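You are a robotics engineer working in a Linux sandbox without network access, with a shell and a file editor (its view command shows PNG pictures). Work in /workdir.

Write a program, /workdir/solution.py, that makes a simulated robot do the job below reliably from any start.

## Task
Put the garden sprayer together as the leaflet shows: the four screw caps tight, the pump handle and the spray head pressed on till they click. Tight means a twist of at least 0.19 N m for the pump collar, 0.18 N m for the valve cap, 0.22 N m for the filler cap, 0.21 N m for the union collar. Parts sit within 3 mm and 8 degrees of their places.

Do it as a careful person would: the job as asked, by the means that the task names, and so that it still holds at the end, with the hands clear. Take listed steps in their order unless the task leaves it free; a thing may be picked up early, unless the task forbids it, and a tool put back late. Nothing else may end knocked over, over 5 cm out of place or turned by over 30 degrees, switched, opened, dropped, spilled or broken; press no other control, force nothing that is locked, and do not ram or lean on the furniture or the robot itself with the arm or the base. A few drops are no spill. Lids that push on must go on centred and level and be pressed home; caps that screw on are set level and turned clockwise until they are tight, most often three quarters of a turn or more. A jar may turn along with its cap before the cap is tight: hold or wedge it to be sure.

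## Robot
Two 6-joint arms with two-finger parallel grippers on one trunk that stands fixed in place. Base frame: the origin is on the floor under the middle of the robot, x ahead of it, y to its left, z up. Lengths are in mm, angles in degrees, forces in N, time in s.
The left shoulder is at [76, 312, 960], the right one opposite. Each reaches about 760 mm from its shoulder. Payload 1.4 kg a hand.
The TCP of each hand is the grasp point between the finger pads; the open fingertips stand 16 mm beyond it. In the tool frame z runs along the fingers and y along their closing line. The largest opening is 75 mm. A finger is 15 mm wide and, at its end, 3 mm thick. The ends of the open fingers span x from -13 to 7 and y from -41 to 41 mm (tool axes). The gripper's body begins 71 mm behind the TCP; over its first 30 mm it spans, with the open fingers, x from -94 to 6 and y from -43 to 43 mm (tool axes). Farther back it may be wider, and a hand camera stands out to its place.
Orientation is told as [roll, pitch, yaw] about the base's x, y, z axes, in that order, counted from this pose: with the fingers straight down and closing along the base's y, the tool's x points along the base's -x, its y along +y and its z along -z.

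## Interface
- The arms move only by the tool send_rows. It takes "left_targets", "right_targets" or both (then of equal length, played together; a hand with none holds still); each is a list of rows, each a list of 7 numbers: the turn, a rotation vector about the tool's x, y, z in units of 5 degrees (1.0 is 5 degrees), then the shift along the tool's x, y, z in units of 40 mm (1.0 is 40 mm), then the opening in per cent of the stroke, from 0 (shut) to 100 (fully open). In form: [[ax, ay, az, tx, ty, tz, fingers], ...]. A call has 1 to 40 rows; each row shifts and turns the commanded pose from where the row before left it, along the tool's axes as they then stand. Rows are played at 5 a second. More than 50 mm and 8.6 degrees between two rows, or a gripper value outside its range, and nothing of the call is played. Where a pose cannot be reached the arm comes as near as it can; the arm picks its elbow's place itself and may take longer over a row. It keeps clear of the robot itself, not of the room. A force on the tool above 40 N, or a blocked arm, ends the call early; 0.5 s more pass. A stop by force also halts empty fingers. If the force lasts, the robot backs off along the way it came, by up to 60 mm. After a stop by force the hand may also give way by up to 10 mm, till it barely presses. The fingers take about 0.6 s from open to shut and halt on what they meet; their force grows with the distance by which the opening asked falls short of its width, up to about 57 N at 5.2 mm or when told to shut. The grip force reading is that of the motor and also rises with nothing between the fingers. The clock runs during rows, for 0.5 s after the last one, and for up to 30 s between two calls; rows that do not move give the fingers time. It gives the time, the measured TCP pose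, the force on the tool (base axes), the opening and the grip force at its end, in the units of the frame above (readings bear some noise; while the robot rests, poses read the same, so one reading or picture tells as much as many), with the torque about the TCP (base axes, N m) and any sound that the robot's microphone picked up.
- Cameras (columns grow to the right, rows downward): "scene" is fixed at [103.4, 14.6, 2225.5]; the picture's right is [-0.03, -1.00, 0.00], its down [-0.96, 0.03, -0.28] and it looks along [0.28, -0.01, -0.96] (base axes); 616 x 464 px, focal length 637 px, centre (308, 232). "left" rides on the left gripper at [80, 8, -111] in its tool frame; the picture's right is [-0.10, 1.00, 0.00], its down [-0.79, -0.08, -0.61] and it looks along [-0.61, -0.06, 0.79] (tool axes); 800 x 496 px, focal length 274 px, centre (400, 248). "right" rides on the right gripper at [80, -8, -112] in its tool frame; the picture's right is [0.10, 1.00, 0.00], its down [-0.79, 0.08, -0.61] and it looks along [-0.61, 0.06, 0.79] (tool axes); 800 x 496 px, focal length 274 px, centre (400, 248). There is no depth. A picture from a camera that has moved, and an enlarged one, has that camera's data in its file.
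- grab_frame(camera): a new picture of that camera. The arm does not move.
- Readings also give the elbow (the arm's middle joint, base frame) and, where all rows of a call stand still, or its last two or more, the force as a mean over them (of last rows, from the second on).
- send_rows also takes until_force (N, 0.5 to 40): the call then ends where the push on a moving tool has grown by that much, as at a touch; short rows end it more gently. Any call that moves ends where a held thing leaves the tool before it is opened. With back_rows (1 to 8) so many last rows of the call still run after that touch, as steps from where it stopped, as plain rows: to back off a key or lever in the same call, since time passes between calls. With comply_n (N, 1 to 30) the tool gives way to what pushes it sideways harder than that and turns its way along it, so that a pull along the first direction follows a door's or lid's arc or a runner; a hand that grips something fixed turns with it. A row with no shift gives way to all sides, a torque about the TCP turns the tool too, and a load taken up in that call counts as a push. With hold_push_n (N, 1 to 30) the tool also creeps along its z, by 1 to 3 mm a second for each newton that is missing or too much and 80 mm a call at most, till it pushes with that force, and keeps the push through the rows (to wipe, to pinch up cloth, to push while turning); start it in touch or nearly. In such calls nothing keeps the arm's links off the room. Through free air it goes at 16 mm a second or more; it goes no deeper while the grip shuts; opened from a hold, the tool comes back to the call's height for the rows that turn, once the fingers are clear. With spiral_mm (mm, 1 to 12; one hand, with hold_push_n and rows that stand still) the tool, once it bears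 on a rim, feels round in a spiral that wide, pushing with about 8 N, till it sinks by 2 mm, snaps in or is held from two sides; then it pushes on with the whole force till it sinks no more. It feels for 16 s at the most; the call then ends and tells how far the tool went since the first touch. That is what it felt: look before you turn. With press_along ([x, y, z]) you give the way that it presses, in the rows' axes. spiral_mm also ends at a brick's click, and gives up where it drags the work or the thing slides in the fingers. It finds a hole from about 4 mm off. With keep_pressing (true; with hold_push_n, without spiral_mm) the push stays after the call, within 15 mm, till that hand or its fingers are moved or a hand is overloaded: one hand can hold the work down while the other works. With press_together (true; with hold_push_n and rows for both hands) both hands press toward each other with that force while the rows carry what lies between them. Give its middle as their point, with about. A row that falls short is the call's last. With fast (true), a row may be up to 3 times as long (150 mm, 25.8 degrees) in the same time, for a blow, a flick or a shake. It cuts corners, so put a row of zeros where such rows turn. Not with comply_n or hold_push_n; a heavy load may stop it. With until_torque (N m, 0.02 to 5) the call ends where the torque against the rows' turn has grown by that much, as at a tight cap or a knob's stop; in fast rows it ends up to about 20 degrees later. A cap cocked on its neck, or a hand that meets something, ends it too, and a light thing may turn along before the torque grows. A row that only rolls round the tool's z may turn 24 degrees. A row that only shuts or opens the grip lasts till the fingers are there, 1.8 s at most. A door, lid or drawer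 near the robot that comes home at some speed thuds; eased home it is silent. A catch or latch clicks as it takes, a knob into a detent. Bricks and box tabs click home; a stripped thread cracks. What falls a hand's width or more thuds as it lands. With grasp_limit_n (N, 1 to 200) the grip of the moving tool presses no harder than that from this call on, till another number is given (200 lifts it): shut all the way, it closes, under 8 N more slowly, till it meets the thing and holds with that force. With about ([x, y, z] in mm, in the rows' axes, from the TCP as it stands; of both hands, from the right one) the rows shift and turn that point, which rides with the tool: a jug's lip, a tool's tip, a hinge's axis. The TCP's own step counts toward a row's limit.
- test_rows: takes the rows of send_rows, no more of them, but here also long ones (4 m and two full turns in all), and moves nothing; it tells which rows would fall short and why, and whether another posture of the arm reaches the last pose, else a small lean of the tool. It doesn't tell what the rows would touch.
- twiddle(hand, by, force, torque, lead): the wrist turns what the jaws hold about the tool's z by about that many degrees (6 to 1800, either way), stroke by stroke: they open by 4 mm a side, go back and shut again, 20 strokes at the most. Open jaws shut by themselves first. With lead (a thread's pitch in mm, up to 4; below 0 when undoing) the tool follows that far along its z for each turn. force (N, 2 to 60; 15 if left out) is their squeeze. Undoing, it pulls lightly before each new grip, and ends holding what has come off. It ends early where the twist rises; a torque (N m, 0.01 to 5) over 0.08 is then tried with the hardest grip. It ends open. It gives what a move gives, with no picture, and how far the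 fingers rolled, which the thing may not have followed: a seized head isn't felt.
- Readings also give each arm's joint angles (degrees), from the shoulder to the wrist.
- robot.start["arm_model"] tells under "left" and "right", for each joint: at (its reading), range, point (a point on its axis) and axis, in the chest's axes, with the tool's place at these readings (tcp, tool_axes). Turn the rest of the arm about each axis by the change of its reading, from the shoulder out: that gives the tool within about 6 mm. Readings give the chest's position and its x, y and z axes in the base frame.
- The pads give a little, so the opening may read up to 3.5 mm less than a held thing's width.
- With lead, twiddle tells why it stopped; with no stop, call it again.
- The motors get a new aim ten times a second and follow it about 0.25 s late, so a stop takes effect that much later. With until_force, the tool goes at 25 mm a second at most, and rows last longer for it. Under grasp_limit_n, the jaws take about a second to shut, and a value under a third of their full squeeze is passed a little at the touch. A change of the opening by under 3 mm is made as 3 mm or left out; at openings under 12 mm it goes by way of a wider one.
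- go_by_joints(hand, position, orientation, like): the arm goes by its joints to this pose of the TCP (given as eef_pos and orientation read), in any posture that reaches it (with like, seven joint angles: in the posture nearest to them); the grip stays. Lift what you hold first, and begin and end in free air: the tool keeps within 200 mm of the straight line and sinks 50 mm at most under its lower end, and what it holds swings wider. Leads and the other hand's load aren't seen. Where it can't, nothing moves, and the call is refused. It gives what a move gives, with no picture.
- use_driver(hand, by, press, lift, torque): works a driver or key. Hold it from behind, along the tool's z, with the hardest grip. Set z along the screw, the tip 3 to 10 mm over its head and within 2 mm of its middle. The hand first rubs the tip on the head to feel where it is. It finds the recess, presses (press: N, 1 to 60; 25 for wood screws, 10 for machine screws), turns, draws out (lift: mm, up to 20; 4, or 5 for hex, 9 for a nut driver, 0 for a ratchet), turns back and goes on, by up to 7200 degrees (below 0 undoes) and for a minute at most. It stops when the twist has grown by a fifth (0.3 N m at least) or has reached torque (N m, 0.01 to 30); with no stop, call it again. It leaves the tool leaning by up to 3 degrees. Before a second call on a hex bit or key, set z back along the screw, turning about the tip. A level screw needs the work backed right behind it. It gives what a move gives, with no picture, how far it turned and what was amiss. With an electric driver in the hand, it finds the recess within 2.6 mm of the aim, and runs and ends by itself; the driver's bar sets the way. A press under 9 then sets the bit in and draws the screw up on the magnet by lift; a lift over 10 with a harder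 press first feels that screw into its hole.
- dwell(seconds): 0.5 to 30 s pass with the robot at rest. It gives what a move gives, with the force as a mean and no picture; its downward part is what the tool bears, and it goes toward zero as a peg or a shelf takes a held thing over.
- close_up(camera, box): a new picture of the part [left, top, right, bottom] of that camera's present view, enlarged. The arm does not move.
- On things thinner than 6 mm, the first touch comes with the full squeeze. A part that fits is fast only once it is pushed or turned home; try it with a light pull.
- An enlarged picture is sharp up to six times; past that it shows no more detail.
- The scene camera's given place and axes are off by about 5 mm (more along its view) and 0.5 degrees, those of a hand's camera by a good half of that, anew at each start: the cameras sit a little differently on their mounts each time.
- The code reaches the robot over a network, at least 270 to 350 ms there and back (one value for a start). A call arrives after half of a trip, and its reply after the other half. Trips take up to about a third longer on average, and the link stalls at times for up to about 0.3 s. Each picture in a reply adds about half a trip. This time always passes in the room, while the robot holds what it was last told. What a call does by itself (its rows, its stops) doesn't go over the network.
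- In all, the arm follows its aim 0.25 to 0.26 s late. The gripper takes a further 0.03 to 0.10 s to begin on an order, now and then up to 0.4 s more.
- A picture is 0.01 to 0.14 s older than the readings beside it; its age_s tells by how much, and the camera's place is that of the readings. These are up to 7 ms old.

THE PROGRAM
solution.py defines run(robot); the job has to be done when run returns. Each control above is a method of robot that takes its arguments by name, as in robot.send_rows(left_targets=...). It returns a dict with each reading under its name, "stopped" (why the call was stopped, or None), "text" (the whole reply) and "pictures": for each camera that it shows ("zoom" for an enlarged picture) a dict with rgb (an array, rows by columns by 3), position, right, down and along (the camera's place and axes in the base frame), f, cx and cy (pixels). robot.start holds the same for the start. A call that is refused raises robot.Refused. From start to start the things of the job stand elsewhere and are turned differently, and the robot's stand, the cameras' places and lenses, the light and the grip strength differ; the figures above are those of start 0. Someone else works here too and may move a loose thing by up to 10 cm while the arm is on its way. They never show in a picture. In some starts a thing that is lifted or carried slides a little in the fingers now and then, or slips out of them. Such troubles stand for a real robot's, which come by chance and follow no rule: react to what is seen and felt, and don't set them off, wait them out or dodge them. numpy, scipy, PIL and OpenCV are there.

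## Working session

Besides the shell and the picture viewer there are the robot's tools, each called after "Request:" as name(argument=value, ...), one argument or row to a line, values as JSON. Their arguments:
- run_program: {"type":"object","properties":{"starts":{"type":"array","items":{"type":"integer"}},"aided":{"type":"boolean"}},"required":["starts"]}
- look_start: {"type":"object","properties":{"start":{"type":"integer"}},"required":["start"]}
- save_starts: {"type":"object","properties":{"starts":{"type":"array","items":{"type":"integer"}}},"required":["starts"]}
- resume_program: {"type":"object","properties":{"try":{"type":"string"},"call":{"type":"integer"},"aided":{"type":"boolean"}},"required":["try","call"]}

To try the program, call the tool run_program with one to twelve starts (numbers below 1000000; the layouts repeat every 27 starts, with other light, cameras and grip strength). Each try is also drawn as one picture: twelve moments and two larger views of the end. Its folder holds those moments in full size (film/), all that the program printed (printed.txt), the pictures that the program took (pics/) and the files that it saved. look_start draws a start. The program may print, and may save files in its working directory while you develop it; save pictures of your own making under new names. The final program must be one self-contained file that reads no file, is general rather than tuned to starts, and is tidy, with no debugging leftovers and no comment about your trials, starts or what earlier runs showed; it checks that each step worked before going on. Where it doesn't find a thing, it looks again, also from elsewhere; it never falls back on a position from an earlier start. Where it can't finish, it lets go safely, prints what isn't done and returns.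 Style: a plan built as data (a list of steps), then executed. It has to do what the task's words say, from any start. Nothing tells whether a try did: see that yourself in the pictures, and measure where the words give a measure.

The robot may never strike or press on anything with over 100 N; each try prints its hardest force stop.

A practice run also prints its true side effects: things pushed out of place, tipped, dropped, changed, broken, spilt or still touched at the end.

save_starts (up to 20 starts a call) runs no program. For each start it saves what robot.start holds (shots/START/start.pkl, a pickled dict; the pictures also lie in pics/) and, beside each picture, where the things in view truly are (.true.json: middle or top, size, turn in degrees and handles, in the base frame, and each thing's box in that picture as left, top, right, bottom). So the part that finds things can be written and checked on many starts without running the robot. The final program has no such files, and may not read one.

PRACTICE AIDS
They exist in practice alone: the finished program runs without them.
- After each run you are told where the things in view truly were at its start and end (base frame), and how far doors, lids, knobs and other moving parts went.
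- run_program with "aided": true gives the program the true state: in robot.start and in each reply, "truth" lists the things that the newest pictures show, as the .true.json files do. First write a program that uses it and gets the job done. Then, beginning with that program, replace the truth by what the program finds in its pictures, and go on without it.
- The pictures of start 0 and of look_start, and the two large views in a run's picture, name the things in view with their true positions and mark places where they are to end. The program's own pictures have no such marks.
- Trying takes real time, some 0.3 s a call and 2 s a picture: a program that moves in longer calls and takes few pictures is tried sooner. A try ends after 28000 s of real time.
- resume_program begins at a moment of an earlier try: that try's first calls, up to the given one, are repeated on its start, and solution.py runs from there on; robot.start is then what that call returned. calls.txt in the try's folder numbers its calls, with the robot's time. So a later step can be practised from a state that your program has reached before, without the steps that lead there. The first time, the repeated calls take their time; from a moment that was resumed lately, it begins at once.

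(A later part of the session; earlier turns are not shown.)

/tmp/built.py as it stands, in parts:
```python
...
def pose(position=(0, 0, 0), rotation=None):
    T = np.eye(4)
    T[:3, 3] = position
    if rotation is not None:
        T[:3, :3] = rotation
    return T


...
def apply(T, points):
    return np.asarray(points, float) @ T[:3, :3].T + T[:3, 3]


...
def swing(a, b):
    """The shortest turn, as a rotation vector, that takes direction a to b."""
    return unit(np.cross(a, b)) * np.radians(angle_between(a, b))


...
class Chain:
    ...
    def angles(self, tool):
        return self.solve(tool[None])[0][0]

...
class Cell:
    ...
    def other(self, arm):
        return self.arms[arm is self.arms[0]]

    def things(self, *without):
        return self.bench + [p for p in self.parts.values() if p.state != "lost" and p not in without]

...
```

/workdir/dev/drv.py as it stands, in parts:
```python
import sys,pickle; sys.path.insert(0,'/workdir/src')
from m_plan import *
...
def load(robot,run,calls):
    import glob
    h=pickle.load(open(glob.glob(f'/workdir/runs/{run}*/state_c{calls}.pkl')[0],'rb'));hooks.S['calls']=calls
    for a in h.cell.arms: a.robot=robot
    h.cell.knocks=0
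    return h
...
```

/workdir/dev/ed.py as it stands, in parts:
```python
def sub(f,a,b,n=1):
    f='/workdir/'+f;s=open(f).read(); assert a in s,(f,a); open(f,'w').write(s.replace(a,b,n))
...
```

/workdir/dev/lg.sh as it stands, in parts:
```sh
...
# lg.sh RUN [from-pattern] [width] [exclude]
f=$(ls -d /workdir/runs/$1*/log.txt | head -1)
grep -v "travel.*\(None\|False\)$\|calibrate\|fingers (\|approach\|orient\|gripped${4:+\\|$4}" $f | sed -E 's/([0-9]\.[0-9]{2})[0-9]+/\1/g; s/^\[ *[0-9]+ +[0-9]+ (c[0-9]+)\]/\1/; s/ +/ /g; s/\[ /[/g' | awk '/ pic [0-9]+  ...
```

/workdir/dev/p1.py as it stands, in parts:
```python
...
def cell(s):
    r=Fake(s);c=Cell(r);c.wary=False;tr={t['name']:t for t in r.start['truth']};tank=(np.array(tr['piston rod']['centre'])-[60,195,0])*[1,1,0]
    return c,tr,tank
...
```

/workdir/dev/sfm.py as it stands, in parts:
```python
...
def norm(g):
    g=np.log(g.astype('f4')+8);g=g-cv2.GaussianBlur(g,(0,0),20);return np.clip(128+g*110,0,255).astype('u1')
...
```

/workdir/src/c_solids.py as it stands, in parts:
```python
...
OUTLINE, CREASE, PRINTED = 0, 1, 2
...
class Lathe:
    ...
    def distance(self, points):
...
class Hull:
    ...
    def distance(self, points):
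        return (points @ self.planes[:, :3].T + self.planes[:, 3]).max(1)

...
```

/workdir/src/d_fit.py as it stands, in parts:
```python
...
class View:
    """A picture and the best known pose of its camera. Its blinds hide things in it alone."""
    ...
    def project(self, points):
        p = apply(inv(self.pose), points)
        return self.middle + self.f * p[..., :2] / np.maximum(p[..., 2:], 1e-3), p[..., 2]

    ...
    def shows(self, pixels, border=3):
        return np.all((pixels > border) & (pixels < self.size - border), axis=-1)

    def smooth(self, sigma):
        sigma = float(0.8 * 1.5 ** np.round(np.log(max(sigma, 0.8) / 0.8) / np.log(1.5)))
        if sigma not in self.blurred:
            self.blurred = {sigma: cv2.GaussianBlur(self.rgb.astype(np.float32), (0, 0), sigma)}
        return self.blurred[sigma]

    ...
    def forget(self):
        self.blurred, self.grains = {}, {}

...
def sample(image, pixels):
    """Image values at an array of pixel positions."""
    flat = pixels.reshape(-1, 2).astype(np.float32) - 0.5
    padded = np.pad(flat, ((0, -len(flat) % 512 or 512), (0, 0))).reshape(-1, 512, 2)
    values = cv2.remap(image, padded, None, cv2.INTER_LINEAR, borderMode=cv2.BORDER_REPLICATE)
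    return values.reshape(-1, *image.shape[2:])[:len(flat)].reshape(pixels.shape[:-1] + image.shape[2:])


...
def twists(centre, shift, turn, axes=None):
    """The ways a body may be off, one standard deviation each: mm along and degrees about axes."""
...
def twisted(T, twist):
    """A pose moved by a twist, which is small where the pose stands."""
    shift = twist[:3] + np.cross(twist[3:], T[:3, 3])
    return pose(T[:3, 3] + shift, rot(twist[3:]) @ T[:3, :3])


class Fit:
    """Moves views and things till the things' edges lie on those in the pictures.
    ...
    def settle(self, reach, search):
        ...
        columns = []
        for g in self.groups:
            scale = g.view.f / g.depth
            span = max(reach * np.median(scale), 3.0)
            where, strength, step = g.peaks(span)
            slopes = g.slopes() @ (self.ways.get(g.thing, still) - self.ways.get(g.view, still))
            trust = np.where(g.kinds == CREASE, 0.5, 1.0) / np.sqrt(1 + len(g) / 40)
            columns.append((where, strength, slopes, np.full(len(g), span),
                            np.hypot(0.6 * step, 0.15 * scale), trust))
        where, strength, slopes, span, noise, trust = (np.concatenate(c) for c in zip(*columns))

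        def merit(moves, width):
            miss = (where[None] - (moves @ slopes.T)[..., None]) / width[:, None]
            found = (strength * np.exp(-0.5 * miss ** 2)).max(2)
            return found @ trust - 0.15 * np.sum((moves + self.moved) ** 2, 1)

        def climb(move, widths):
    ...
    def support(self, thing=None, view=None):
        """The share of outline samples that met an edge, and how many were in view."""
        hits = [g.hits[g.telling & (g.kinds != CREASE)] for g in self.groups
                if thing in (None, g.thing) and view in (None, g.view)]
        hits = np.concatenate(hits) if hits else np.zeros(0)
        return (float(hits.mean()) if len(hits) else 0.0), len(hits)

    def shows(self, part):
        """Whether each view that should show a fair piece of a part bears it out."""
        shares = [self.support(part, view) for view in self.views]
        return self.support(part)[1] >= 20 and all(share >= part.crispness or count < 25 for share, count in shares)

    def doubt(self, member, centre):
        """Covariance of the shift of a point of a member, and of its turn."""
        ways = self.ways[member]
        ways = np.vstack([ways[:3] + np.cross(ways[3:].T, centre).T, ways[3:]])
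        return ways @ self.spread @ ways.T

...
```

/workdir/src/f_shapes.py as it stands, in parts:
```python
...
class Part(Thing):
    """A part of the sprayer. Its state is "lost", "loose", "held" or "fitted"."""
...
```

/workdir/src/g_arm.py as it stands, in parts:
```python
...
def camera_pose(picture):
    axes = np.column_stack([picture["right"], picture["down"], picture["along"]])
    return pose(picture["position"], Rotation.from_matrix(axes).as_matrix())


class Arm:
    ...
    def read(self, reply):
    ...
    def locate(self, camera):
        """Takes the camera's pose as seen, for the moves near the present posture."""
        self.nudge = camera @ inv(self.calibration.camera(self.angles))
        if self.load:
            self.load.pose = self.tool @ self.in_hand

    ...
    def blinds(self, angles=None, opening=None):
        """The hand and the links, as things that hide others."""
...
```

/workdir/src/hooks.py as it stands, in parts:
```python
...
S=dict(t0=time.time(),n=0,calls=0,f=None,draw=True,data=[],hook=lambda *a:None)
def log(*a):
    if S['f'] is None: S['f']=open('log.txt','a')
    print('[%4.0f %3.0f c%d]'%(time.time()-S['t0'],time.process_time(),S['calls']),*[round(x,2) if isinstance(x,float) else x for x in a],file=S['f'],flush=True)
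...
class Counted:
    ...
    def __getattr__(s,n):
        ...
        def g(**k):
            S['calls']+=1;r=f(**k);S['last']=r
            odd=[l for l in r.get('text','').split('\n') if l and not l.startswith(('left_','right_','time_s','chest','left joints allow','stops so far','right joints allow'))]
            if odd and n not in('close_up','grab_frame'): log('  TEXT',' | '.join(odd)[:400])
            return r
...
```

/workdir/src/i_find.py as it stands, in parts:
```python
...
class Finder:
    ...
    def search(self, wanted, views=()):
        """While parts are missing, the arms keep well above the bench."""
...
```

View /tmp/a.jpg

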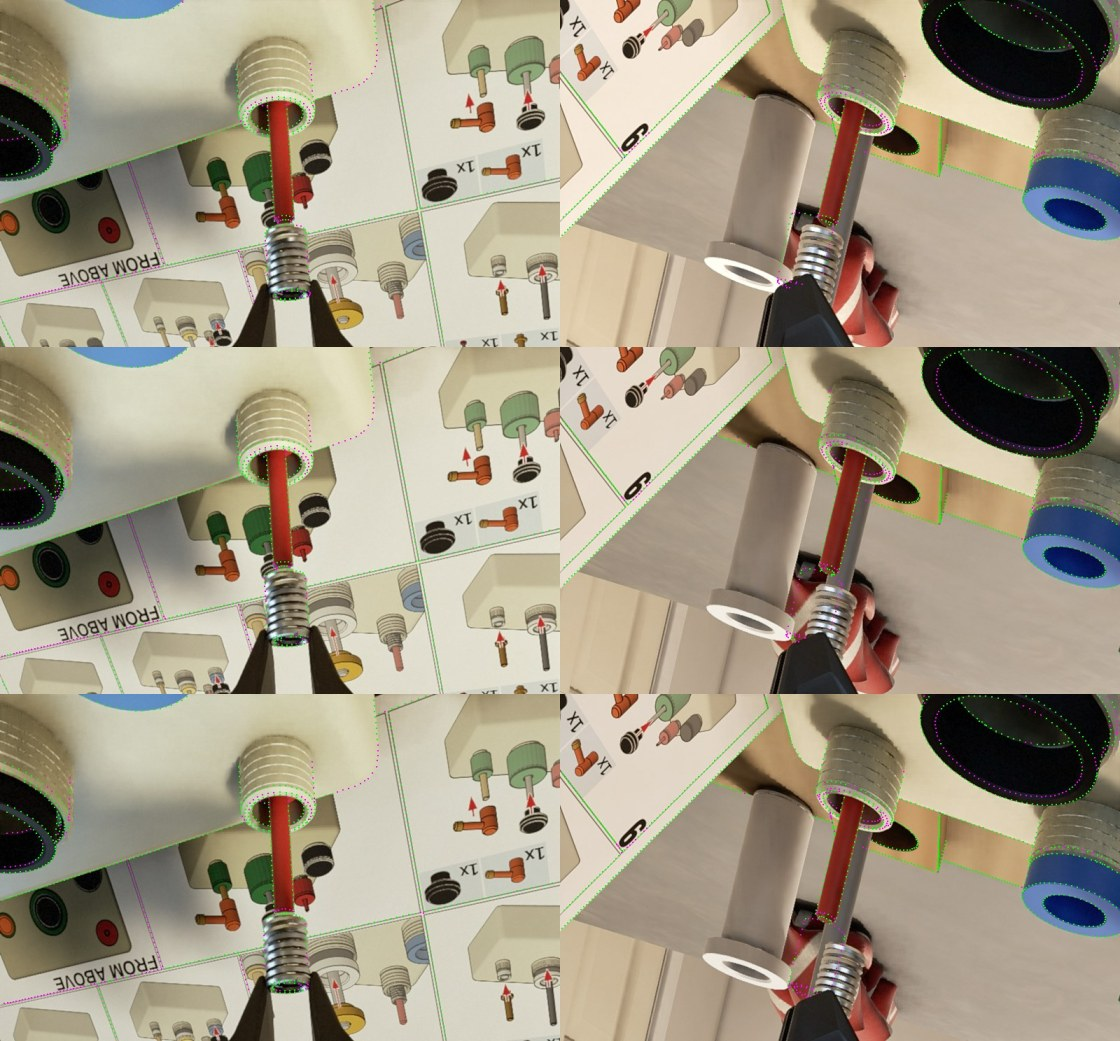

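```bash
cd /workdir; sed -n '1,/^class Fit/p' src/d_fit.py; sed -n '/^class Lathe/,/^class Hull/p' src/c_solids.py
```

```text
from c_solids import *
import cv2

# --------------------------------------------------------------------------------------
# Fitting things and cameras to the edges in pictures
# --------------------------------------------------------------------------------------


class View:
    """A picture and the best known pose of its camera. Its blinds hide things in it alone."""

    def __init__(self, picture, place, blinds=()):
        self.rgb, self.f = picture["rgb"], picture["f"]
        self.middle = np.array([picture["cx"], picture["cy"]])
        self.size = np.array(self.rgb.shape[1::-1])
        self.pose, self.blinds, self.heed = place, list(blinds), 1.0
        self.forget()

    @property
    def eye(self):
        return self.pose[:3, 3]

    def project(self, points):
        p = apply(inv(self.pose), points)
        return self.middle + self.f * p[..., :2] / np.maximum(p[..., 2:], 1e-3), p[..., 2]

    def rays(self, pixels):
        flat = (np.asarray(pixels, float) - self.middle) / self.f
        return np.concatenate([flat, np.ones(flat.shape[:-1] + (1,))], -1) @ self.pose[:3, :3].T

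    def shows(self, pixels, border=3):
        return np.all((pixels > border) & (pixels < self.size - border), axis=-1)

    def smooth(self, sigma):
        sigma = float(0.8 * 1.5 ** np.round(np.log(max(sigma, 0.8) / 0.8) / np.log(1.5)))
        if sigma not in self.blurred:
            self.blurred = {sigma: cv2.GaussianBlur(self.rgb.astype(np.float32), (0, 0), sigma)}
        return self.blurred[sigma]

    def grain(self, blur):
        """The strength of the edges at each pixel, as a vector at twice their normal's angle."""
        if blur not in self.grains:
            image = self.smooth(blur)
            scale = 2.5 * blur / (image.mean(2) + 25)
            dx, dy = (cv2.Sobel(image, -1, *order, ksize=1) / 2 for order in ((1, 0), (0, 1)))
            xx, yy, xy = (dx * dx).sum(2), (dy * dy).sum(2), (dx * dy).sum(2)
            size = np.sqrt(xx + yy) + 1e-6
            strength = self.heed * size * scale / (size * scale + 0.15)
            self.grains = {blur: np.dstack([xx - yy, 2 * xy]) * (strength / size ** 2)[..., None]}
        return self.grains[blur].astype(np.float32, copy=False)

    def forget(self):
        self.blurred, self.grains = {}, {}

    def cut(self, point, radius):
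        """The piece of this view round a point, with two pixels a mm at the most."""
        middle, depth = self.project(point)
        low = np.clip(middle - radius * self.f / depth, 0, self.size - 8).astype(int)
        high = np.clip(middle + radius * self.f / depth, low + 8, self.size).astype(int)
        scale = min(1.0, 2 * depth / self.f)
        rgb = cv2.resize(self.rgb[low[1]:high[1], low[0]:high[0]], None, fx=scale, fy=scale,
                         interpolation=cv2.INTER_AREA)
        cx, cy = (self.middle - low) * scale
        return View(dict(rgb=rgb, f=self.f * scale, cx=cx, cy=cy), self.pose, self.blinds)

    def sees(self, points, things):
        """Which of the points are in the picture and not hidden."""
        pixels, depth = self.project(points)
        seen = self.shows(pixels) & (depth > 30)
        for thing in self.blinds + list(things):
            seen[seen] = ~thing.hides(self.eye, points[seen])
        return seen


def sample(image, pixels):
    """Image values at an array of pixel positions."""
    flat = pixels.reshape(-1, 2).astype(np.float32) - 0.5
    padded = np.pad(flat, ((0, -len(flat) % 512 or 512), (0, 0))).reshape(-1, 512, 2)
    values = cv2.remap(image, padded, None, cv2.INTER_LINEAR, borderMode=cv2.BORDER_REPLICATE)
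    return values.reshape(-1, *image.shape[2:])[:len(flat)].reshape(pixels.shape[:-1] + image.shape[2:])


class Edges:
    """The edge samples of a thing that a view shows."""

    def __init__(self, view, thing, others, step=7.0, most=500):
        centre = apply(thing.pose, np.mean([s.centre for s in thing.solids], axis=0))
        spacing = step * max(np.linalg.norm(centre - view.eye), 80.0) / view.f
        points, along, normals, kinds = thing.edges(view.eye, max(spacing, 0.8))
        pixels, depth = view.project(points)
        keep = np.nonzero(view.shows(pixels) & (depth > 30))[0]
        keep = keep[::1 + len(keep) // (2 * most)]
        for other in [thing] + [t for t in list(others) + view.blinds if t is not thing]:
            lift = 0.08 if other is thing else 0.3
            keep = keep[~other.hides(view.eye, points[keep] + lift * normals[keep])]
        self.view, self.thing = view, thing
        self.points, self.kinds = points[keep], kinds[keep]
        self.pixels, self.depth = pixels[keep], depth[keep]
        self.along = unit(view.project(self.points + 0.1 * along[keep])[0] - self.pixels)
        across = self.along[:, ::-1] * [1, -1]
        outward = view.project(self.points + 0.1 * normals[keep])[0] - self.pixels
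        self.across = across * np.where(np.sum(across * outward, 1) < 0, -1, 1)[:, None]

    def __len__(self):
        return len(self.points)

    def dazzled(self):
        """Which samples lie where the picture is too bright to show the edge of a pale thing."""
        return self.thing.pale & (sample(self.view.rgb, self.pixels).mean(1) > 226)

    def slopes(self):
        """Pixels that each sample moves across its edge per unit of a twist (shift, turn)."""
        flat = (self.pixels - self.view.middle) / self.view.f
        local = np.column_stack([self.across, -np.sum(self.across * flat, 1)])
        pull = (local * (self.view.f / self.depth)[:, None]) @ self.view.pose[:3, :3].T
        return np.hstack([pull, np.cross(self.points, pull)])

    def peaks(self, reach, count=5):
        """Offsets in pixels and strengths (0 to 1) of the picture's edges across each sample."""
        step = max(1.0, reach / 30)
        offsets = np.arange(-np.ceil(reach / step) - 5, np.ceil(reach / step) + 6) * step
        image = self.view.smooth(0.7 * step)
        line = self.pixels[:, None] + offsets[:, None] * self.across[:, None]
        ahead, behind = (sample(image, line + side * 2 * step * self.along[:, None]) for side in (1, -1))
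        colours = (ahead + behind + sample(image, line)) / 3
        change = np.linalg.norm(colours[:, 4:-2] - colours[:, 2:-4], axis=2)
        aslant = np.linalg.norm(ahead - behind, axis=2)[:, 3:-3]
        grey = colours.mean(2)
        dip = np.minimum(grey[:, 6:], grey[:, :-6]) - grey[:, 3:-3]
        valley = (grey[:, 6:] + grey[:, :-6]) / 2 - grey[:, 3:-3]
        printed = (self.kinds == PRINTED)[:, None]
        response = np.where(printed, valley, change)
        contrast = np.where(printed, 2 * dip, change - 0.6 * aslant) / (grey[:, 3:-3] + 25)
        left, mid, right = response[:, :-2], response[:, 1:-1], response[:, 2:]
        strength = np.maximum(contrast[:, 1:-1] - 0.02, 0)
        strength = strength / (strength + 0.15) * ((mid >= left) & (mid > right))
        strength = strength * self.view.shows(line[:, 4:-4], 2)
        where = offsets[4:-4] + step * 0.5 * (left - right) / np.minimum(left - 2 * mid + right, -1e-6)
        best = np.argsort(-strength, axis=1)[:, :count]
        return np.take_along_axis(where, best, 1), np.take_along_axis(strength, best, 1), step


def twists(centre, shift, turn, axes=None):
    """The ways a body may be off, one standard deviation each: mm along and degrees about axes."""
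    axes = np.eye(3) if axes is None else axes[:3, :3]
    shifts = (axes * shift).T
    turns = (axes * np.radians(turn)).T
    ways = np.vstack([np.hstack([shifts, 0 * shifts]), np.hstack([np.cross(centre, turns), turns])])
    return ways[np.abs(ways).sum(1) > 0].T


def twisted(T, twist):
    """A pose moved by a twist, which is small where the pose stands."""
    shift = twist[:3] + np.cross(twist[3:], T[:3, 3])
    return pose(T[:3, 3] + shift, rot(twist[3:]) @ T[:3, :3])


class Fit:
class Lathe:
    """A solid of revolution, from a closed outline of (radius, height) that runs anticlockwise."""

    def __init__(self, outline, place=None):
        self.place = np.eye(4) if place is None else place
        self.a = np.array(outline, float)
        self.b = np.roll(self.a, -1, axis=0)
        along = unit(self.b - self.a)
        self.normals = np.column_stack([along[:, 1], -along[:, 0]])
        before = np.roll(along, 1, axis=0)
        self.bends = np.arctan2(before[:, 0] * along[:, 1] - before[:, 1] * along[:, 0],
                                np.sum(before * along, 1))
        self.radius, self.low, self.high = self.a[:, 0].max(), *np.sort(self.a[:, 1])[[0, -1]]
        self.centre = apply(self.place, [0, 0, (self.low + self.high) / 2])
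        self.size = np.hypot(self.radius, (self.high - self.low) / 2)

    def edges(self, eye, spacing):
        eye = apply(np.linalg.inv(self.place), eye)
        far, bearing = np.hypot(eye[0], eye[1]), np.arctan2(eye[1], eye[0])
        pieces = []
        for i, (r, z) in enumerate(self.a):
            now, before = self.normals[i], self.normals[i - 1]
            if r > 0 and abs(self.bends[i]) > 0.1:
                count = max(16, int(2 * np.pi * r / spacing))
                phi = (np.arange(count) + 0.5) * 2 * np.pi / count
                out = np.column_stack([np.cos(phi + bearing), np.sin(phi + bearing), 0 * phi])
                facing = [n[0] * (far * np.cos(phi) - r) + n[1] * (eye[2] - z) > 0
                          for n in (now, before)]
                outline = (facing[0] != facing[1]) & (self.bends[i] > 0)
                keep = outline | (facing[0] & facing[1] & (abs(self.bends[i]) > 0.7))
                mean = unit(now + before)
                pieces.append(((out * r + UP * z)[keep], np.cross(UP, out)[keep],
                               (out * mean[0] + UP * mean[1])[keep],
                               np.where(outline, OUTLINE, CREASE)[keep]))
            if now[0] > 0.05 and np.linalg.norm(self.b[i] - self.a[i]) > min(2.0, spacing):
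                cosine = (now[0] * r - now[1] * (eye[2] - z)) / (now[0] * max(far, 1e-6))
                for sign in (-1, 1) if abs(cosine) < 1 else ():
                    phi = bearing + sign * np.arccos(cosine)
                    out = np.array([np.cos(phi), np.sin(phi), 0])
                    ends = [out * p[0] + UP * p[1] for p in (self.a[i], self.b[i])]
                    pieces.append(straight_edge(*ends, out * now[0] + UP * now[1], OUTLINE, spacing))
        points, along, normals, kinds = stack_edges(pieces)
        R = self.place[:3, :3]
        return apply(self.place, points), along @ R.T, normals @ R.T, kinds

    def hides(self, eye, points):
        back = np.linalg.inv(self.place)
        p = apply(back, points)[:, :, None]
        d = apply(back, eye)[None, :, None] - p
        rise = self.b[:, 1] - self.a[:, 1]
        flat = np.abs(rise) < 1e-9
        with np.errstate(all="ignore"):
            t = (self.a[flat, 1] - p[:, 2]) / d[:, 2]
            r = np.hypot(p[:, 0] + t * d[:, 0], p[:, 1] + t * d[:, 1])
            hit = ((t > 0) & (t < 1) & ((r - self.a[flat, 0]) * (r - self.b[flat, 0]) < 0)).any(1)
            a, b = self.a[~flat], self.b[~flat]
            slope = (b[:, 0] - a[:, 0]) / rise[~flat]
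            r0, r1 = a[:, 0] + slope * (p[:, 2] - a[:, 1]), slope * d[:, 2]
            square = d[:, 0] ** 2 + d[:, 1] ** 2 - r1 ** 2
            half = p[:, 0] * d[:, 0] + p[:, 1] * d[:, 1] - r0 * r1
            root = np.sqrt(half ** 2 - square * (p[:, 0] ** 2 + p[:, 1] ** 2 - r0 ** 2))
            for t in ((root - half) / square, (-root - half) / square):
                z = p[:, 2] + t * d[:, 2]
                hit |= ((t > 0) & (t < 1) & ((z - a[:, 1]) * (z - b[:, 1]) < 0)).any(1)
        return hit

    def distance(self, points):
        p = apply(np.linalg.inv(self.place), points)
        q = np.column_stack([np.hypot(p[:, 0], p[:, 1]), p[:, 2]])[:, None] - self.a
        along = self.b - self.a
        share = np.clip(np.sum(q * along, 2) / np.sum(along ** 2, 1), 0, 1)
        nearest = np.linalg.norm(q - share[..., None] * along, axis=2)
        nearest = nearest[:, (self.a[:, 0] > 0) | (self.b[:, 0] > 0)].min(1)
        level = (q[..., 1] >= 0) != (q[..., 1] >= along[:, 1])
        crossed = level & (self.normals[:, 0] * np.sum(q * self.normals, 2) < 0)
        return np.where(crossed.sum(1) % 2, -nearest, nearest)

    def surface(self, spacing):
        rings = []
        for a, b in zip(self.a, self.b):
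            for share in np.arange(0, 1, min(1.0, spacing / np.linalg.norm(b - a))):
                r, z = a + share * (b - a)
                phi = np.linspace(0, 2 * np.pi, max(6, int(2 * np.pi * r / spacing)), endpoint=False)
                rings.append(np.column_stack([r * np.cos(phi), r * np.sin(phi), z + 0 * phi]))
        return apply(self.place, np.concatenate(rings))


class Hull:
```

```bash
cd /workdir; cat > dev/mkspring.py <<'E'
import sys,pickle,json,glob,cv2,re,os
sys.path.insert(0,'/workdir/src')
from m_plan import *
import hooks
hooks.S['draw']=False;os.chdir('/tmp')
out=[]
for run in sorted(glob.glob('/workdir/runs/03[14]_*')):
    calls=[l.split() for l in open(run+'/calls.txt')]
    pc=[int(c[0]) for c in calls if c[-1] in('close_up','grab_frame')]
    files=sorted((f for f in glob.glob(run+'/pics/*.png') if not os.path.basename(f).startswith('000')),key=lambda f:int(os.path.basename(f).split('_')[0]))
    if len(pc)!=len(files): print(run,len(pc),len(files));continue
    fmap=dict(zip(pc,files));L=open(run+'/log.txt').read().split('\n')
    on=False;n=0
    for l in L:
        m=re.search(r'c(\d+)\] STEP (\d+)',l)
        if m:
            on=m.group(2)=='4'
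            if on: st=m.group(1)
        if on and re.search(r'\] spring (left|right)',l): side=re.search(r'\] spring (left|right)',l).group(1)
        if on and ' sight ' in l:
            c=int(re.search(r'c(\d+)\]',l).group(1));h=pickle.load(open(f'{run}/state_c{st}.pkl','rb'));cell=h.cell
            g=lambda k:np.array(re.search(k+r' \[([^\]]*)\]',l).group(1).split(),float)
            part=cell.parts['spring'];part.pose=pose(g('off')+part.home[:3,3]*[1,1,0],rot(-np.radians([*g('lean'),0])));part.state='held'
            pics=[];k=c
            while len(pics)<2:
                if k in fmap:
                    f=fmap[k];d=json.load(open(f[:-3]+'json'));d['rgb']=cv2.imread(f)[...,::-1].copy()
                    if not pics or np.linalg.norm(np.subtract(d['position'],pics[0]['position']))>30: pics.append(d)
                k-=1
            pics=pics[::-1]
            for arm,d in zip(cell.arms,pics):
                arm.angles=arm.chain.angles(camera_pose(d)@inv(arm.calibration.given_mount));arm.nudge=np.eye(4);arm.opening=11 if arm.side==side else 70
            views=[]
            for arm,d in zip(cell.arms,pics):
                v=View(d,arm.camera,[])
                cell.fit([v],[([v],arm.calibration.doubt(arm.angles))],(6,3,1.5));arm.locate(v.pose);views.append(v)
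            for arm,v in zip(cell.arms,views):
                v.blinds=arm.blinds()+cell.other(arm).blinds();v.forget()
                for b in v.blinds:
                    eye=apply(inv(b.pose),v.eye[None]);b.solids=[s for s in b.solids if s.distance(eye)[0]>15]
            arm=cell.arms[side=='right']
            out.append((os.path.basename(run)[4:]+f'_c{c}',views,part.pose,arm.tool,cell.things(part),side));n+=1
            if n>=(5 if '145' in run or '159' in run or '153' in run else 2): break
pickle.dump(out,open('/tmp/springs.pkl','wb'));print(len(out),[o[0] for o in out])
E
time python dev/mkspring.py
```

```text
43 ['start109_c243', 'start109_c249', 'start111_c266', 'start111_c272', 'start114_c219', 'start114_c224', 'start115_c234', 'start115_c237', 'start116_c217', 'start116_c222', 'start117_c239', 'start117_c244', 'start119_c215', 'start119_c220', 'start135_c292', 'start135_c298', 'start139_c303', 'start139_c307', 'start140_c226', 'start140_c232', 'start145_c266', 'start145_c270', 'start145_c273', 'start145_c277', 'start145_c283', 'start152_c237', 'start152_c240', 'start153_c492', 'start153_c510', 'start153_c528', 'start153_c585', 'start153_c592', 'start154_c197', 'start154_c201', 'start156_c191', 'start156_c194', 'start158_c233', 'start158_c238', 'start159_c219', 'start159_c225', 'start159_c229', 'start159_c233', 'start159_c278']
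real	0m21.483s
user	0m29.388s
sys	0m0.460s
```

```bash
cd /workdir; cat > dev/showspring.py <<'E'
import sys,pickle,cv2
sys.path.insert(0,'/workdir/src')
from m_plan import *
D=pickle.load(open('/tmp/springs.pkl','rb'));tiles=[]
for name,views,P,tool,things,side in D[::2]:
    for v in views:
        c,d=v.project(apply(P,UP*10));r=20*v.f/d
        im=cv2.getRectSubPix(v.rgb,(int(2*r),int(2*r)),tuple(map(float,c)));im=cv2.resize((255*(im/255.)**.75).astype('u1'),(150,150),interpolation=cv2.INTER_AREA)[...,::-1].copy()
        cv2.putText(im,name[5:]+' %.1f'%(v.f/d),(2,10),0,.35,(0,255,0));tiles.append(im)
tiles+=[0*tiles[0]]*(-len(tiles)%8)
cv2.imwrite('/tmp/a.jpg',np.vstack([np.hstack(tiles[i:i+8]) for i in range(0,len(tiles),8)]),[1,92])
E
python dev/showspring.py
```

```text
(no output)
```

View /tmp/a.jpg

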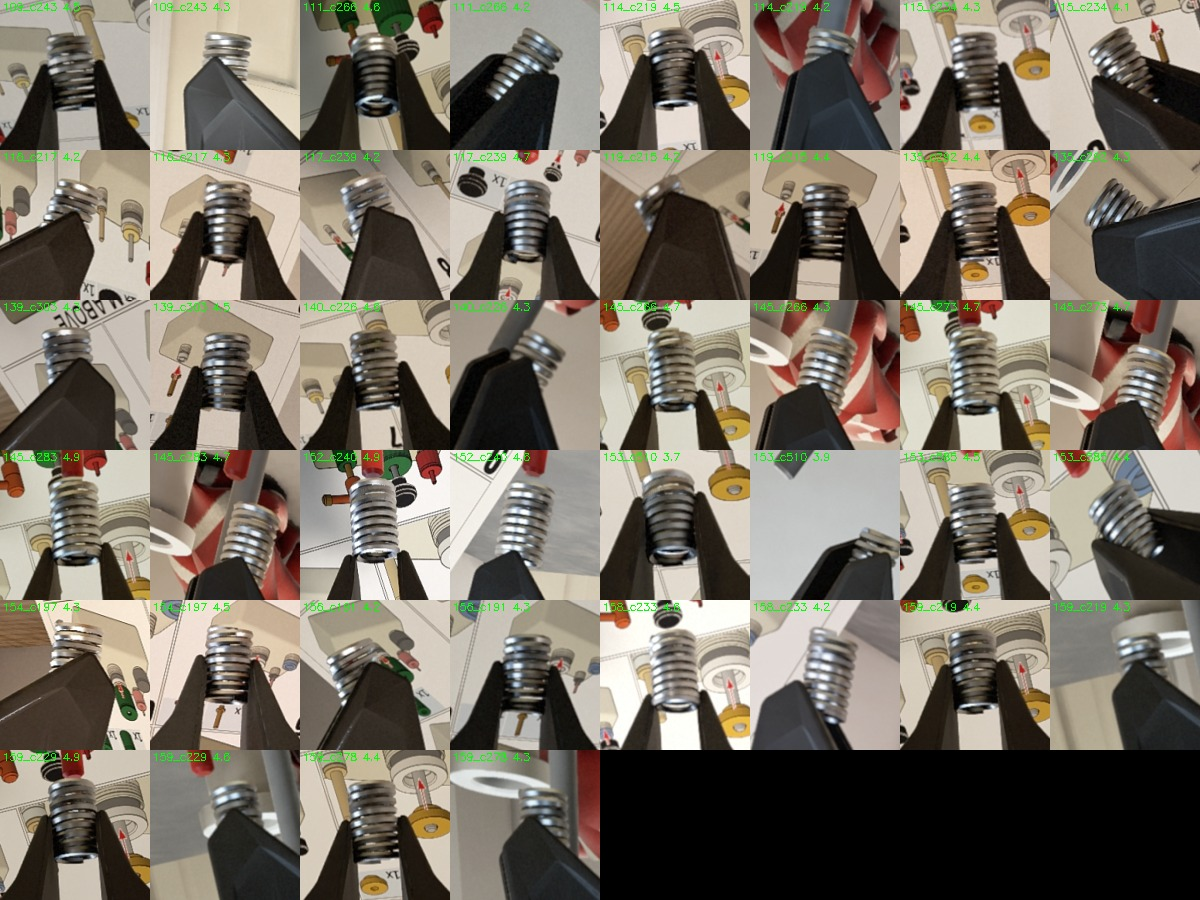

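```bash
cd /workdir/dev; grep -n "class Thing" -A28 ../src/c_solids.py | head -50; python - <<'E'
from ed import *
sub('src/d_fit.py','''        strength = np.maximum(contrast[:, 1:-1] - 0.02, 0)
''','''        strength = np.maximum(contrast[:, 1:-1] - 0.02, 0)
''')
sub('src/d_fit.py','''        left, mid, right = response[:, :-2], response[:, 1:-1], response[:, 2:]
''','''        sides = self.coiled
        if sides.any():
            response[sides] = contrast[sides] = self.end_of_stripes(sides, offsets[3:-3])
        left, mid, right = response[:, :-2], response[:, 1:-1], response[:, 2:]
''')
sub('src/d_fit.py','''    def peaks(self, reach, count=5):''','''    def end_of_stripes(self, chosen, offsets):
        """How much more the picture is striped inside each offset than outside it, as by a spring's coils."""
        scale, grey = self.view.f / self.depth.mean(), self.view.smooth(0.8).mean(2)
        step = offsets[1] - offsets[0]
        band = int(np.ceil(1.6 * scale / step))
        offsets = offsets[0] + step * np.arange(-band, len(offsets) + band)
        line = self.pixels[chosen, None] + offsets[:, None] * self.across[chosen, None]
        along = np.linspace(-3, 3, 13)[:, None] * scale * self.along[chosen, None, None]
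        changes = np.diff(np.log(sample(grey, line[:, :, None] + along) + 40))
        stripes = np.minimum(*(np.maximum(sign * changes - 0.02, 0).sum(2) for sign in (1, -1)))
        weights = np.arange(band, -band - 1, -1)
        weights = np.sign(weights) * (band + 1 - np.abs(weights)) / (band * (band + 1) / 2)
        return np.lib.stride_tricks.sliding_window_view(stripes / (stripes + 0.25), 2 * band + 1, axis=1) @ weights

    def peaks(self, reach, count=5):''')
sub('src/d_fit.py','''        self.pixels, self.depth = pixels[keep], depth[keep]
''','''        self.pixels, self.depth = pixels[keep], depth[keep]
        self.coiled = (np.abs(along[keep] @ thing.pose[:3, 2]) > 0.9) & (thing.name == "spring") & (view.f / self.depth > 2.2) & ON[0]
''')
sub('src/d_fit.py','class View:','ON=[True]\nclass View:')
E
cat > /workdir/dev/tspring.py <<'E'
import sys,pickle,cv2
sys.path.insert(0,'/workdir/src')
from m_plan import *
import d_fit
D=pickle.load(open('/tmp/springs.pkl','rb'));part=Part('spring');rng=np.random.default_rng(0)
def one(views,P,tool,things,scale=1.5):
    part.pose=P;pads=apply(tool,[0,0,8]);ways=twists(pads,np.array([1.5,.4,1.5])*scale,np.array([1.2,3,1.2])*scale,tool)
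    moves = ways[:3] + np.cross(ways[3:].T, apply(part.pose, part.skin[::20])[:, None]).transpose(0, 2, 1)
    reach = 2.5 * np.linalg.norm(moves, ord=2, axis=(1, 2)).max()
    if reach>4: search(views,[part],ways,[part],things,3000)
    Fit(views,[part],[([part],ways*min(1,4/reach))],(min(reach,3.5),1.5),things)
    return Fit(views,[part],[([part],ways)],(1.2,.8),things)
tiles=[];tot=[[],[]]
for name,views,P,tool,things,side in D:
    s=name
    for on in (0,1):
        d_fit.ON[0]=bool(on);rng=np.random.default_rng(0);res=[]
        for k in range(4):
            pads=apply(tool,[0,0,8]);w=twists(pads,[1.5,.3,1.5],[1,3,1],tool)
            f=one(views,twisted(P,w@rng.normal(size=6)*(k>0)),tool,things);res.append([*part.pose[:3,3]-P[:3,3],*np.degrees(swing(part.axis,UP))[:2],f.shows(part),*[f.support(part,v)[0] for v in views]])
            if k==0 and on:
                for g in f.groups:
                    v=g.view;c,d=v.project(apply(P,UP*10));r=20*v.f/d
                    im=cv2.getRectSubPix(v.rgb,(int(2*r),int(2*r)),tuple(map(float,c)));im=cv2.resize((255*(im/255.)**.75).astype('u1'),(150,150),interpolation=cv2.INTER_AREA)[...,::-1].copy()
                    for p,h in zip((g.pixels-c)*75/r+75,g.hits): cv2.circle(im,tuple(map(int,p)),1,(0,255,0) if h else (255,0,255),-1)
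                    tiles.append(im)
        r=np.array(res,float);sd=r[:,:5].std(0);tot[on].append([np.hypot(*sd[:2]),sd[2],np.hypot(*sd[3:5]),r[:,5].mean()])
        s+=' | %s sd %.1f %.1f %.1f ok %.2f sup %s'%(np.median(r[:,:3],0).round(1),*tot[on][-1],np.median(r[:,6:],0))
    if len(sys.argv)>1: print(s)
    for v in views: v.forget()
print(np.mean(tot,1),np.median(tot,1))
tiles=[t for i,t in enumerate(tiles) if i//2%2==0];tiles+=[0*tiles[0]]*(-len(tiles)%8)
cv2.imwrite('/tmp/a.jpg',np.vstack([np.hstack(tiles[i:i+8]) for i in range(0,len(tiles),8)]),[1,92])
E
cd /workdir; time python dev/tspring.py
```

```text
173:class Thing:
174-    """Solids at a pose. Those of a thing that isn't crisp only hide and obstruct."""
175-
176-    pale = True
177-
178-    def __init__(self, name, solids, place=None, crisp=True):
179-        self.name, self.solids, self.crisp = name, solids, crisp
180-        self.pose = np.eye(4) if place is None else place
181-
182-    def edges(self, eye, spacing):
183-        eye = apply(inv(self.pose), eye)
184-        points, along, normals, kinds = stack_edges([s.edges(eye, spacing) for s in self.solids])
185-        R = self.pose[:3, :3]
186-        return apply(self.pose, points), along @ R.T, normals @ R.T, kinds
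187-
188-    def hides(self, eye, points):
189-        back = inv(self.pose)
190-        eye, points = apply(back, eye), apply(back, points)
191-        rays = unit(points - eye)
192-        hidden = np.zeros(len(points), bool)
193-        for solid in self.solids:
194-            near = ~hidden & (np.linalg.norm(np.cross(rays, solid.centre - eye), axis=1) < solid.size)
195-            if near.any():
196-                hidden[near] = solid.hides(eye, points[near])
197-        return hidden
198-
199-    def distance(self, points, within):
200-        """Distance of each point, or its value of within where it is farther than that."""
201-        points = apply(inv(self.pose), points)
[[0.64 0.26 2.34 0.92]
 [0.55 0.23 2.02 0.95]] [[0.43 0.18 1.95 1.  ]
 [0.27 0.16 1.32 1.  ]]
real	2m4.455s
user	2m2.536s
sys	0m0.960s
```

View /tmp/a.jpg

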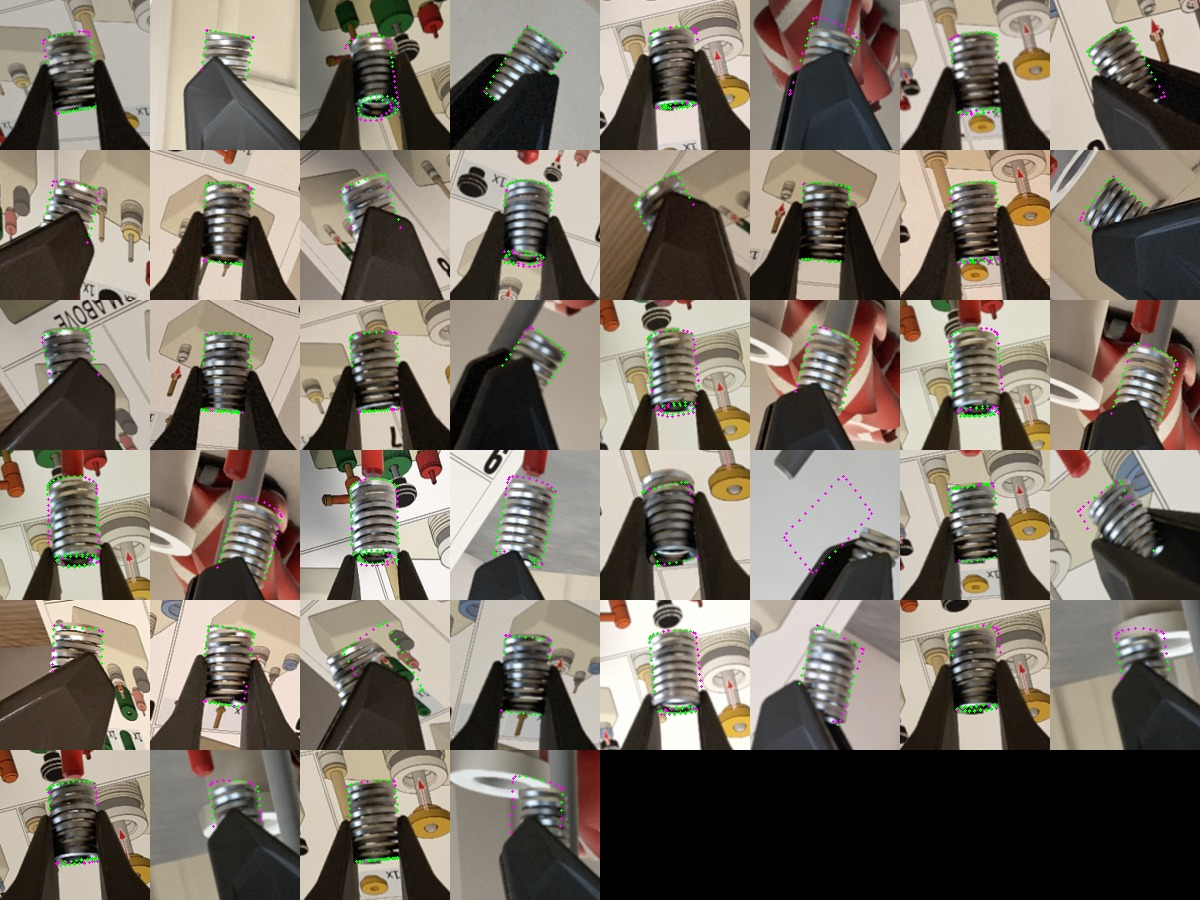

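```bash
cd /workdir/dev; python - <<'E'
from ed import *
import re
f='/workdir/src/d_fit.py';s=open(f).read()
a=s.index('    def end_of_stripes');b=s.index('    def peaks(')
s=s[:a]+'''    def end_of_coils(self, offsets, width):
        """How much more the picture is striped across the thing's axis inside each offset than outside it."""
        scale, step = self.view.f / self.depth.mean(), offsets[1] - offsets[0]
        band = int(np.ceil(width * scale / step))
        offsets = offsets[0] + step * np.arange(-band, len(offsets) + band) - 0.4 * scale
        axis = self.view.project(self.points + self.thing.pose[:3, 2])[0] - self.pixels
        pixels = (self.pixels[:, None, None] + offsets[:, None, None] * self.across[:, None, None]
                  + np.linspace(-3, 3, 13)[:, None] * axis[:, None, None])
        changes = np.diff(np.log(sample(self.view.smooth(0.8), pixels).mean(-1) + 40))
        stripes = np.minimum(*(np.maximum(sign * changes - 0.02, 0).sum(2) for sign in (1, -1)))
        ramp = np.linspace(1, band, band) / (band * (band + 1) / 2)
        return sliding_window_view(stripes / (stripes + 0.25), 2 * band + 1, axis=1) @ [*ramp, 0, *-ramp[::-1]]

'''+s[b:]
s=s.replace('''        sides = self.coiled
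        if sides.any():
            response[sides] = contrast[sides] = self.end_of_stripes(sides, offsets[3:-3])
''','''        if self.coiled:
            ends, sides = self.kinds == OUTLINE, self.lengthwise
            contrast[ends] *= np.clip(3 * self.end_of_coils(offsets[3:-3], 6.0)[ends], 0.05, 1)
            response[sides] = contrast[sides] = self.end_of_coils(offsets[3:-3], 1.6)[sides]
''')
s=s.replace('''        self.coiled = (np.abs(along[keep] @ thing.pose[:3, 2]) > 0.9) & (thing.name == "spring") & (view.f / self.depth > 2.2) & ON[0]
''','''        self.coiled = thing.shows_coils(view) and ON[0]
        self.lengthwise = np.abs(along[keep] @ thing.pose[:3, 2]) > 0.9
''')
s=s.replace('import cv2\n','import cv2\nfrom numpy.lib.stride_tricks import sliding_window_view\n')
s=s.replace("np.hypot(0.6 * step, 0.15 * scale), trust))","np.hypot(0.6 * step, (0.25 if g.coiled else 0.15) * scale), trust))")
open(f,'w').write(s)
sub('src/c_solids.py','''    def hides(self, eye, points):
        back = inv(self.pose)
''','''    def shows_coils(self, view):
        """Whether it is a spring, seen from near enough and far enough aside to tell its coils apart."""
        return self.name == "spring" and np.linalg.norm(np.diff(view.project(apply(self.pose, [0 * UP, UP]))[0], axis=0)) > 2

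    def hides(self, eye, points):
        back = inv(self.pose)
''')
E
cd /workdir; python - <<'E'
s=open('dev/tspring.py').read()
s=s.replace("    if reach>4: search(views,[part],ways,[part],things,3000)\n","    if reach>4 and MODE[0]!=2: search(views,[part],ways,[part],things,3000)\n    if reach>4 and MODE[0]==2: Fit(views,[part],[([part],ways)],(min(reach,9),5),things)\n")
s=s.replace("tiles=[];tot=[[],[]]","tiles=[];tot=[[],[]];MODE=[0]").replace("d_fit.ON[0]=bool(on);","MODE[0]=on+1;")
open('dev/tspring.py','w').write(s)
E
time python dev/tspring.py
```

```text
[[0.54 0.23 2.03 0.95]
 [0.75 0.25 2.09 0.92]] [[0.21 0.11 1.41 1.  ]
 [0.19 0.1  1.51 1.  ]]
real	1m24.299s
user	1m23.335s
sys	0m0.392s
```

View /tmp/a.jpg

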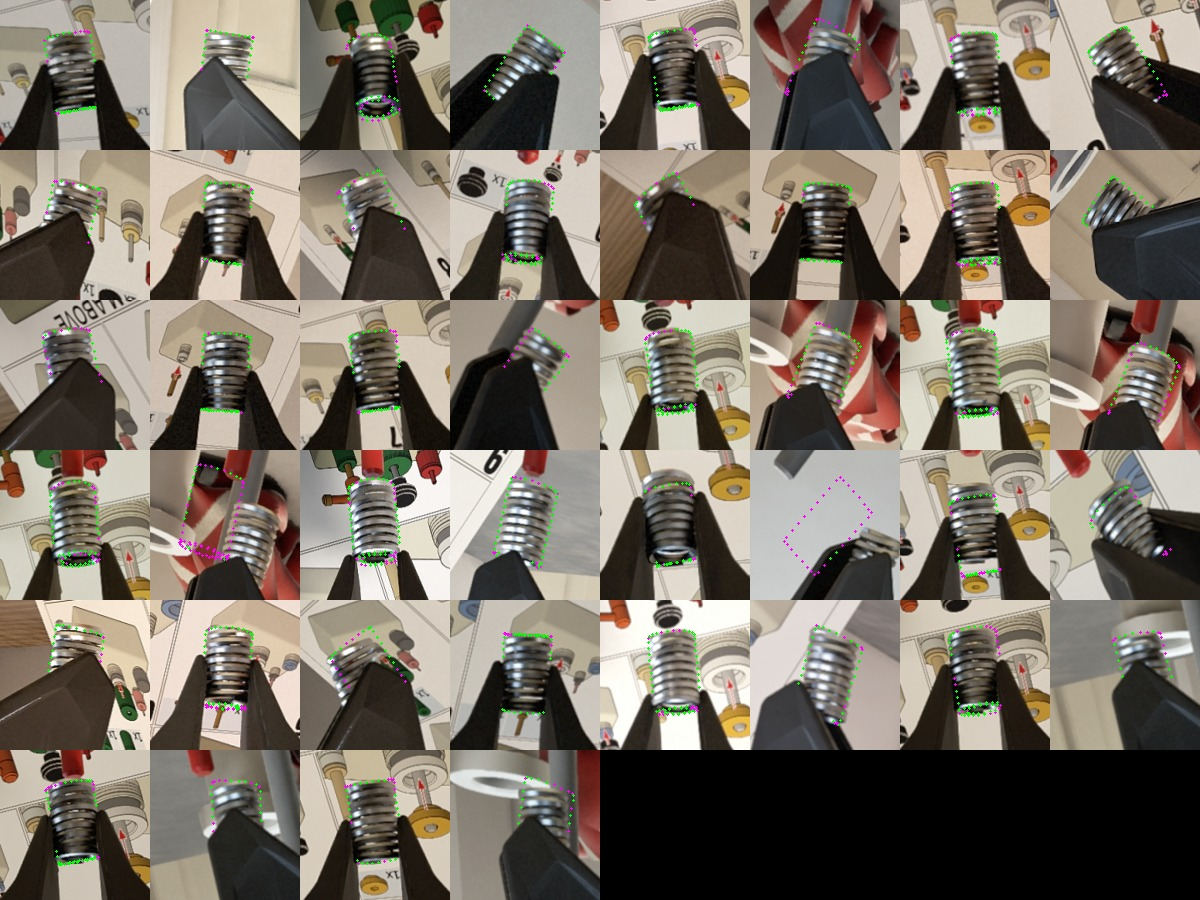

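```bash
cd /workdir; python - <<'E'
import re,glob,numpy as np
for f in sorted(glob.glob('runs/034*/log.txt')):
    v=np.array([[float(a),float(b)] for a,b in re.findall(r'unsteady \(([\d.]+), ([\d.]+)',open(f).read())]).reshape(-1,2)
    print(f[9:17],len(v),np.histogram(v[:,0],[1.2,1.5,2,2.5,3,5,99])[0],np.histogram(v[:,1],[0,.15,.25,.35,.5,1,99])[0])
E
cat src/b_chain.py | sed -n 8,90p; grep -n "calibration.bench\|\.bench\b" src/*.py | grep -v "cell.bench\|self.bench" 
```

```text
start135 115 [86 27  1  1  0  0] [88 13  9  3  2  0]
start139 81 [68 13  0  0  0  0] [70 10  1  0  0  0]
start140 35 [32  2  0  1  0  0] [19  9  4  3  0  0]
start145 24 [21  2  1  0  0  0] [20  3  0  1  0  0]
start152 76 [48 27  1  0  0  0] [28 36 11  1  0  0]
start153 339 [184 148   7   0   0   0] [241  86   7   3   2   0]
start154 26 [23  3  0  0  0  0] [16  6  2  1  1  0]
start156 22 [18  2  0  1  1  0] [7 9 2 2 2 0]
start158 44 [41  3  0  0  0  0] [36  4  3  0  1  0]
start159 21 [21  0  0  0  0  0] [13  3  4  1  0  0]
class Chain:
    """Closed-form kinematics of one arm, with its measures taken from the arm model.

    Its six angles are: heading, shoulder, elbow, wrist pitch, wrist yaw and roll, in degrees;
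    with all of them zero the arm stands straight up.
    """

    JOINTS = [0, 1, 3, 4, 5, 6]

    def __init__(self, model, chest):
        points = np.array(model["point"])[self.JOINTS] + chest
        axes = np.array(model["axis"])[self.JOINTS]
        tool = pose(np.array(model["tcp"]) + chest, np.array(model["tool_axes"]).T)
        x, z = tool[:3, 0], tool[:3, 2]
        wrist = points[5] + z * np.dot(points[4] - points[5], z)
        self.base = np.array([points[0, 0], points[0, 1], points[1, 2]])
        self.shoulder = np.linalg.norm(points[1] - self.base)
        self.upper = np.linalg.norm(points[2] - points[1])
        self.fore = np.linalg.norm(points[3] - points[2])
        self.neck = np.linalg.norm(wrist - points[3])
        self.hand = np.array([np.dot(tool[:3, 3] - wrist, x), 0, np.dot(tool[:3, 3] - wrist, z)])
        angles = self.solve(tool[None])[0][0]
        signs = np.sign(np.sum(self.frames(angles)[1] * axes, axis=1))
        span = np.array(model["range"])[self.JOINTS] - np.array(model["at"])[self.JOINTS, None]
        self.limits = np.sort(angles[:, None] + signs[:, None] * span, axis=1)

    def solve(self, tools):
        """Angles for an array of tool poses, and by how many mm the arm is short of stretched."""
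        R, z = tools[:, :3, :3], tools[:, :3, 2]
        wrist = tools[:, :3, 3] - R @ self.hand - self.base
        heading = np.arctan2(wrist[:, 1], wrist[:, 0])
        out = np.stack([np.cos(heading), np.sin(heading), 0 * heading], 1)
        side = np.stack([-out[:, 1], out[:, 0], 0 * heading], 1)
        pitch = np.arctan2(np.sum(z * out, 1), z[:, 2]) % (2 * np.pi)
        yaw = np.arcsin(np.clip(np.sum(z * side, 1), -1, 1))
        ahead = out * np.cos(pitch)[:, None] - UP * np.sin(pitch)[:, None]
        roll = np.arctan2(-np.sum(ahead * R[:, :, 1], 1), np.sum(ahead * R[:, :, 0], 1))
        r = np.hypot(wrist[:, 0], wrist[:, 1]) - self.shoulder - self.neck * np.sin(pitch)
        h = wrist[:, 2] - self.neck * np.cos(pitch)
        far = np.hypot(r, h)
        cosine = (far ** 2 - self.upper ** 2 - self.fore ** 2) / (2 * self.upper * self.fore)
        elbow = np.arccos(np.clip(cosine, -1, 1))
        lean = np.arctan2(r, h) - np.arctan2(self.fore * np.sin(elbow),
                                             self.upper + self.fore * np.cos(elbow))
        angles = np.stack([heading, lean, elbow, pitch - lean - elbow, yaw, roll], 1)
        return np.degrees(angles), self.upper + self.fore - far

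    def slack(self, tools):
        """How far each pose is from the nearest limit of the arm, in degrees or mm."""
        angles, spare = self.solve(tools)
        room = np.minimum(angles - self.limits[:, 0], self.limits[:, 1] - angles).min(axis=1)
        return np.minimum(room, spare)

    def angles(self, tool):
        return self.solve(tool[None])[0][0]

    def frames(self, angles):
        """Joint points, joint axes and the tool pose; angles may be an array of postures."""
        q = np.radians(np.asarray(angles, float))
        heading, yaw, roll = q[..., 0, None], q[..., 4, None], q[..., 5, None]
        zero = 0 * heading
        out = np.concatenate([np.cos(heading), np.sin(heading), zero], -1)
        side = np.concatenate([-np.sin(heading), np.cos(heading), zero], -1)
        leans = np.cumsum(q[..., 1:4], -1)[..., None]
        links = out[..., None, :] * np.sin(leans) + UP * np.cos(leans)
        base = self.base + zero
        shoulder = base + self.shoulder * out
        elbow = shoulder + self.upper * links[..., 0, :]
        bend = elbow + self.fore * links[..., 1, :]
        wrist = bend + self.neck * links[..., 2, :]
        ahead = np.cross(side, links[..., 2, :])
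        z = links[..., 2, :] * np.cos(yaw) + side * np.sin(yaw)
        x = ahead * np.cos(roll) + np.cross(z, ahead) * np.sin(roll)
        tool = np.zeros(q.shape[:-1] + (4, 4))
        tool[..., :3, :3] = np.stack([x, np.cross(z, x), z], -1)
        tool[..., :3, 3] = wrist + tool[..., :3, :3] @ self.hand
        tool[..., 3, 3] = 1
        points = np.stack([base, shoulder, elbow, bend, wrist, wrist], -2)
        axes = np.stack([UP + zero, side, side, side, -ahead, z], -2)
        return points, axes, tool

    def tool(self, angles):
        return self.frames(angles)[2]
src/g_arm.py:117:        joints = joints + self.calibration.values[6:9] - self.calibration.bench
```

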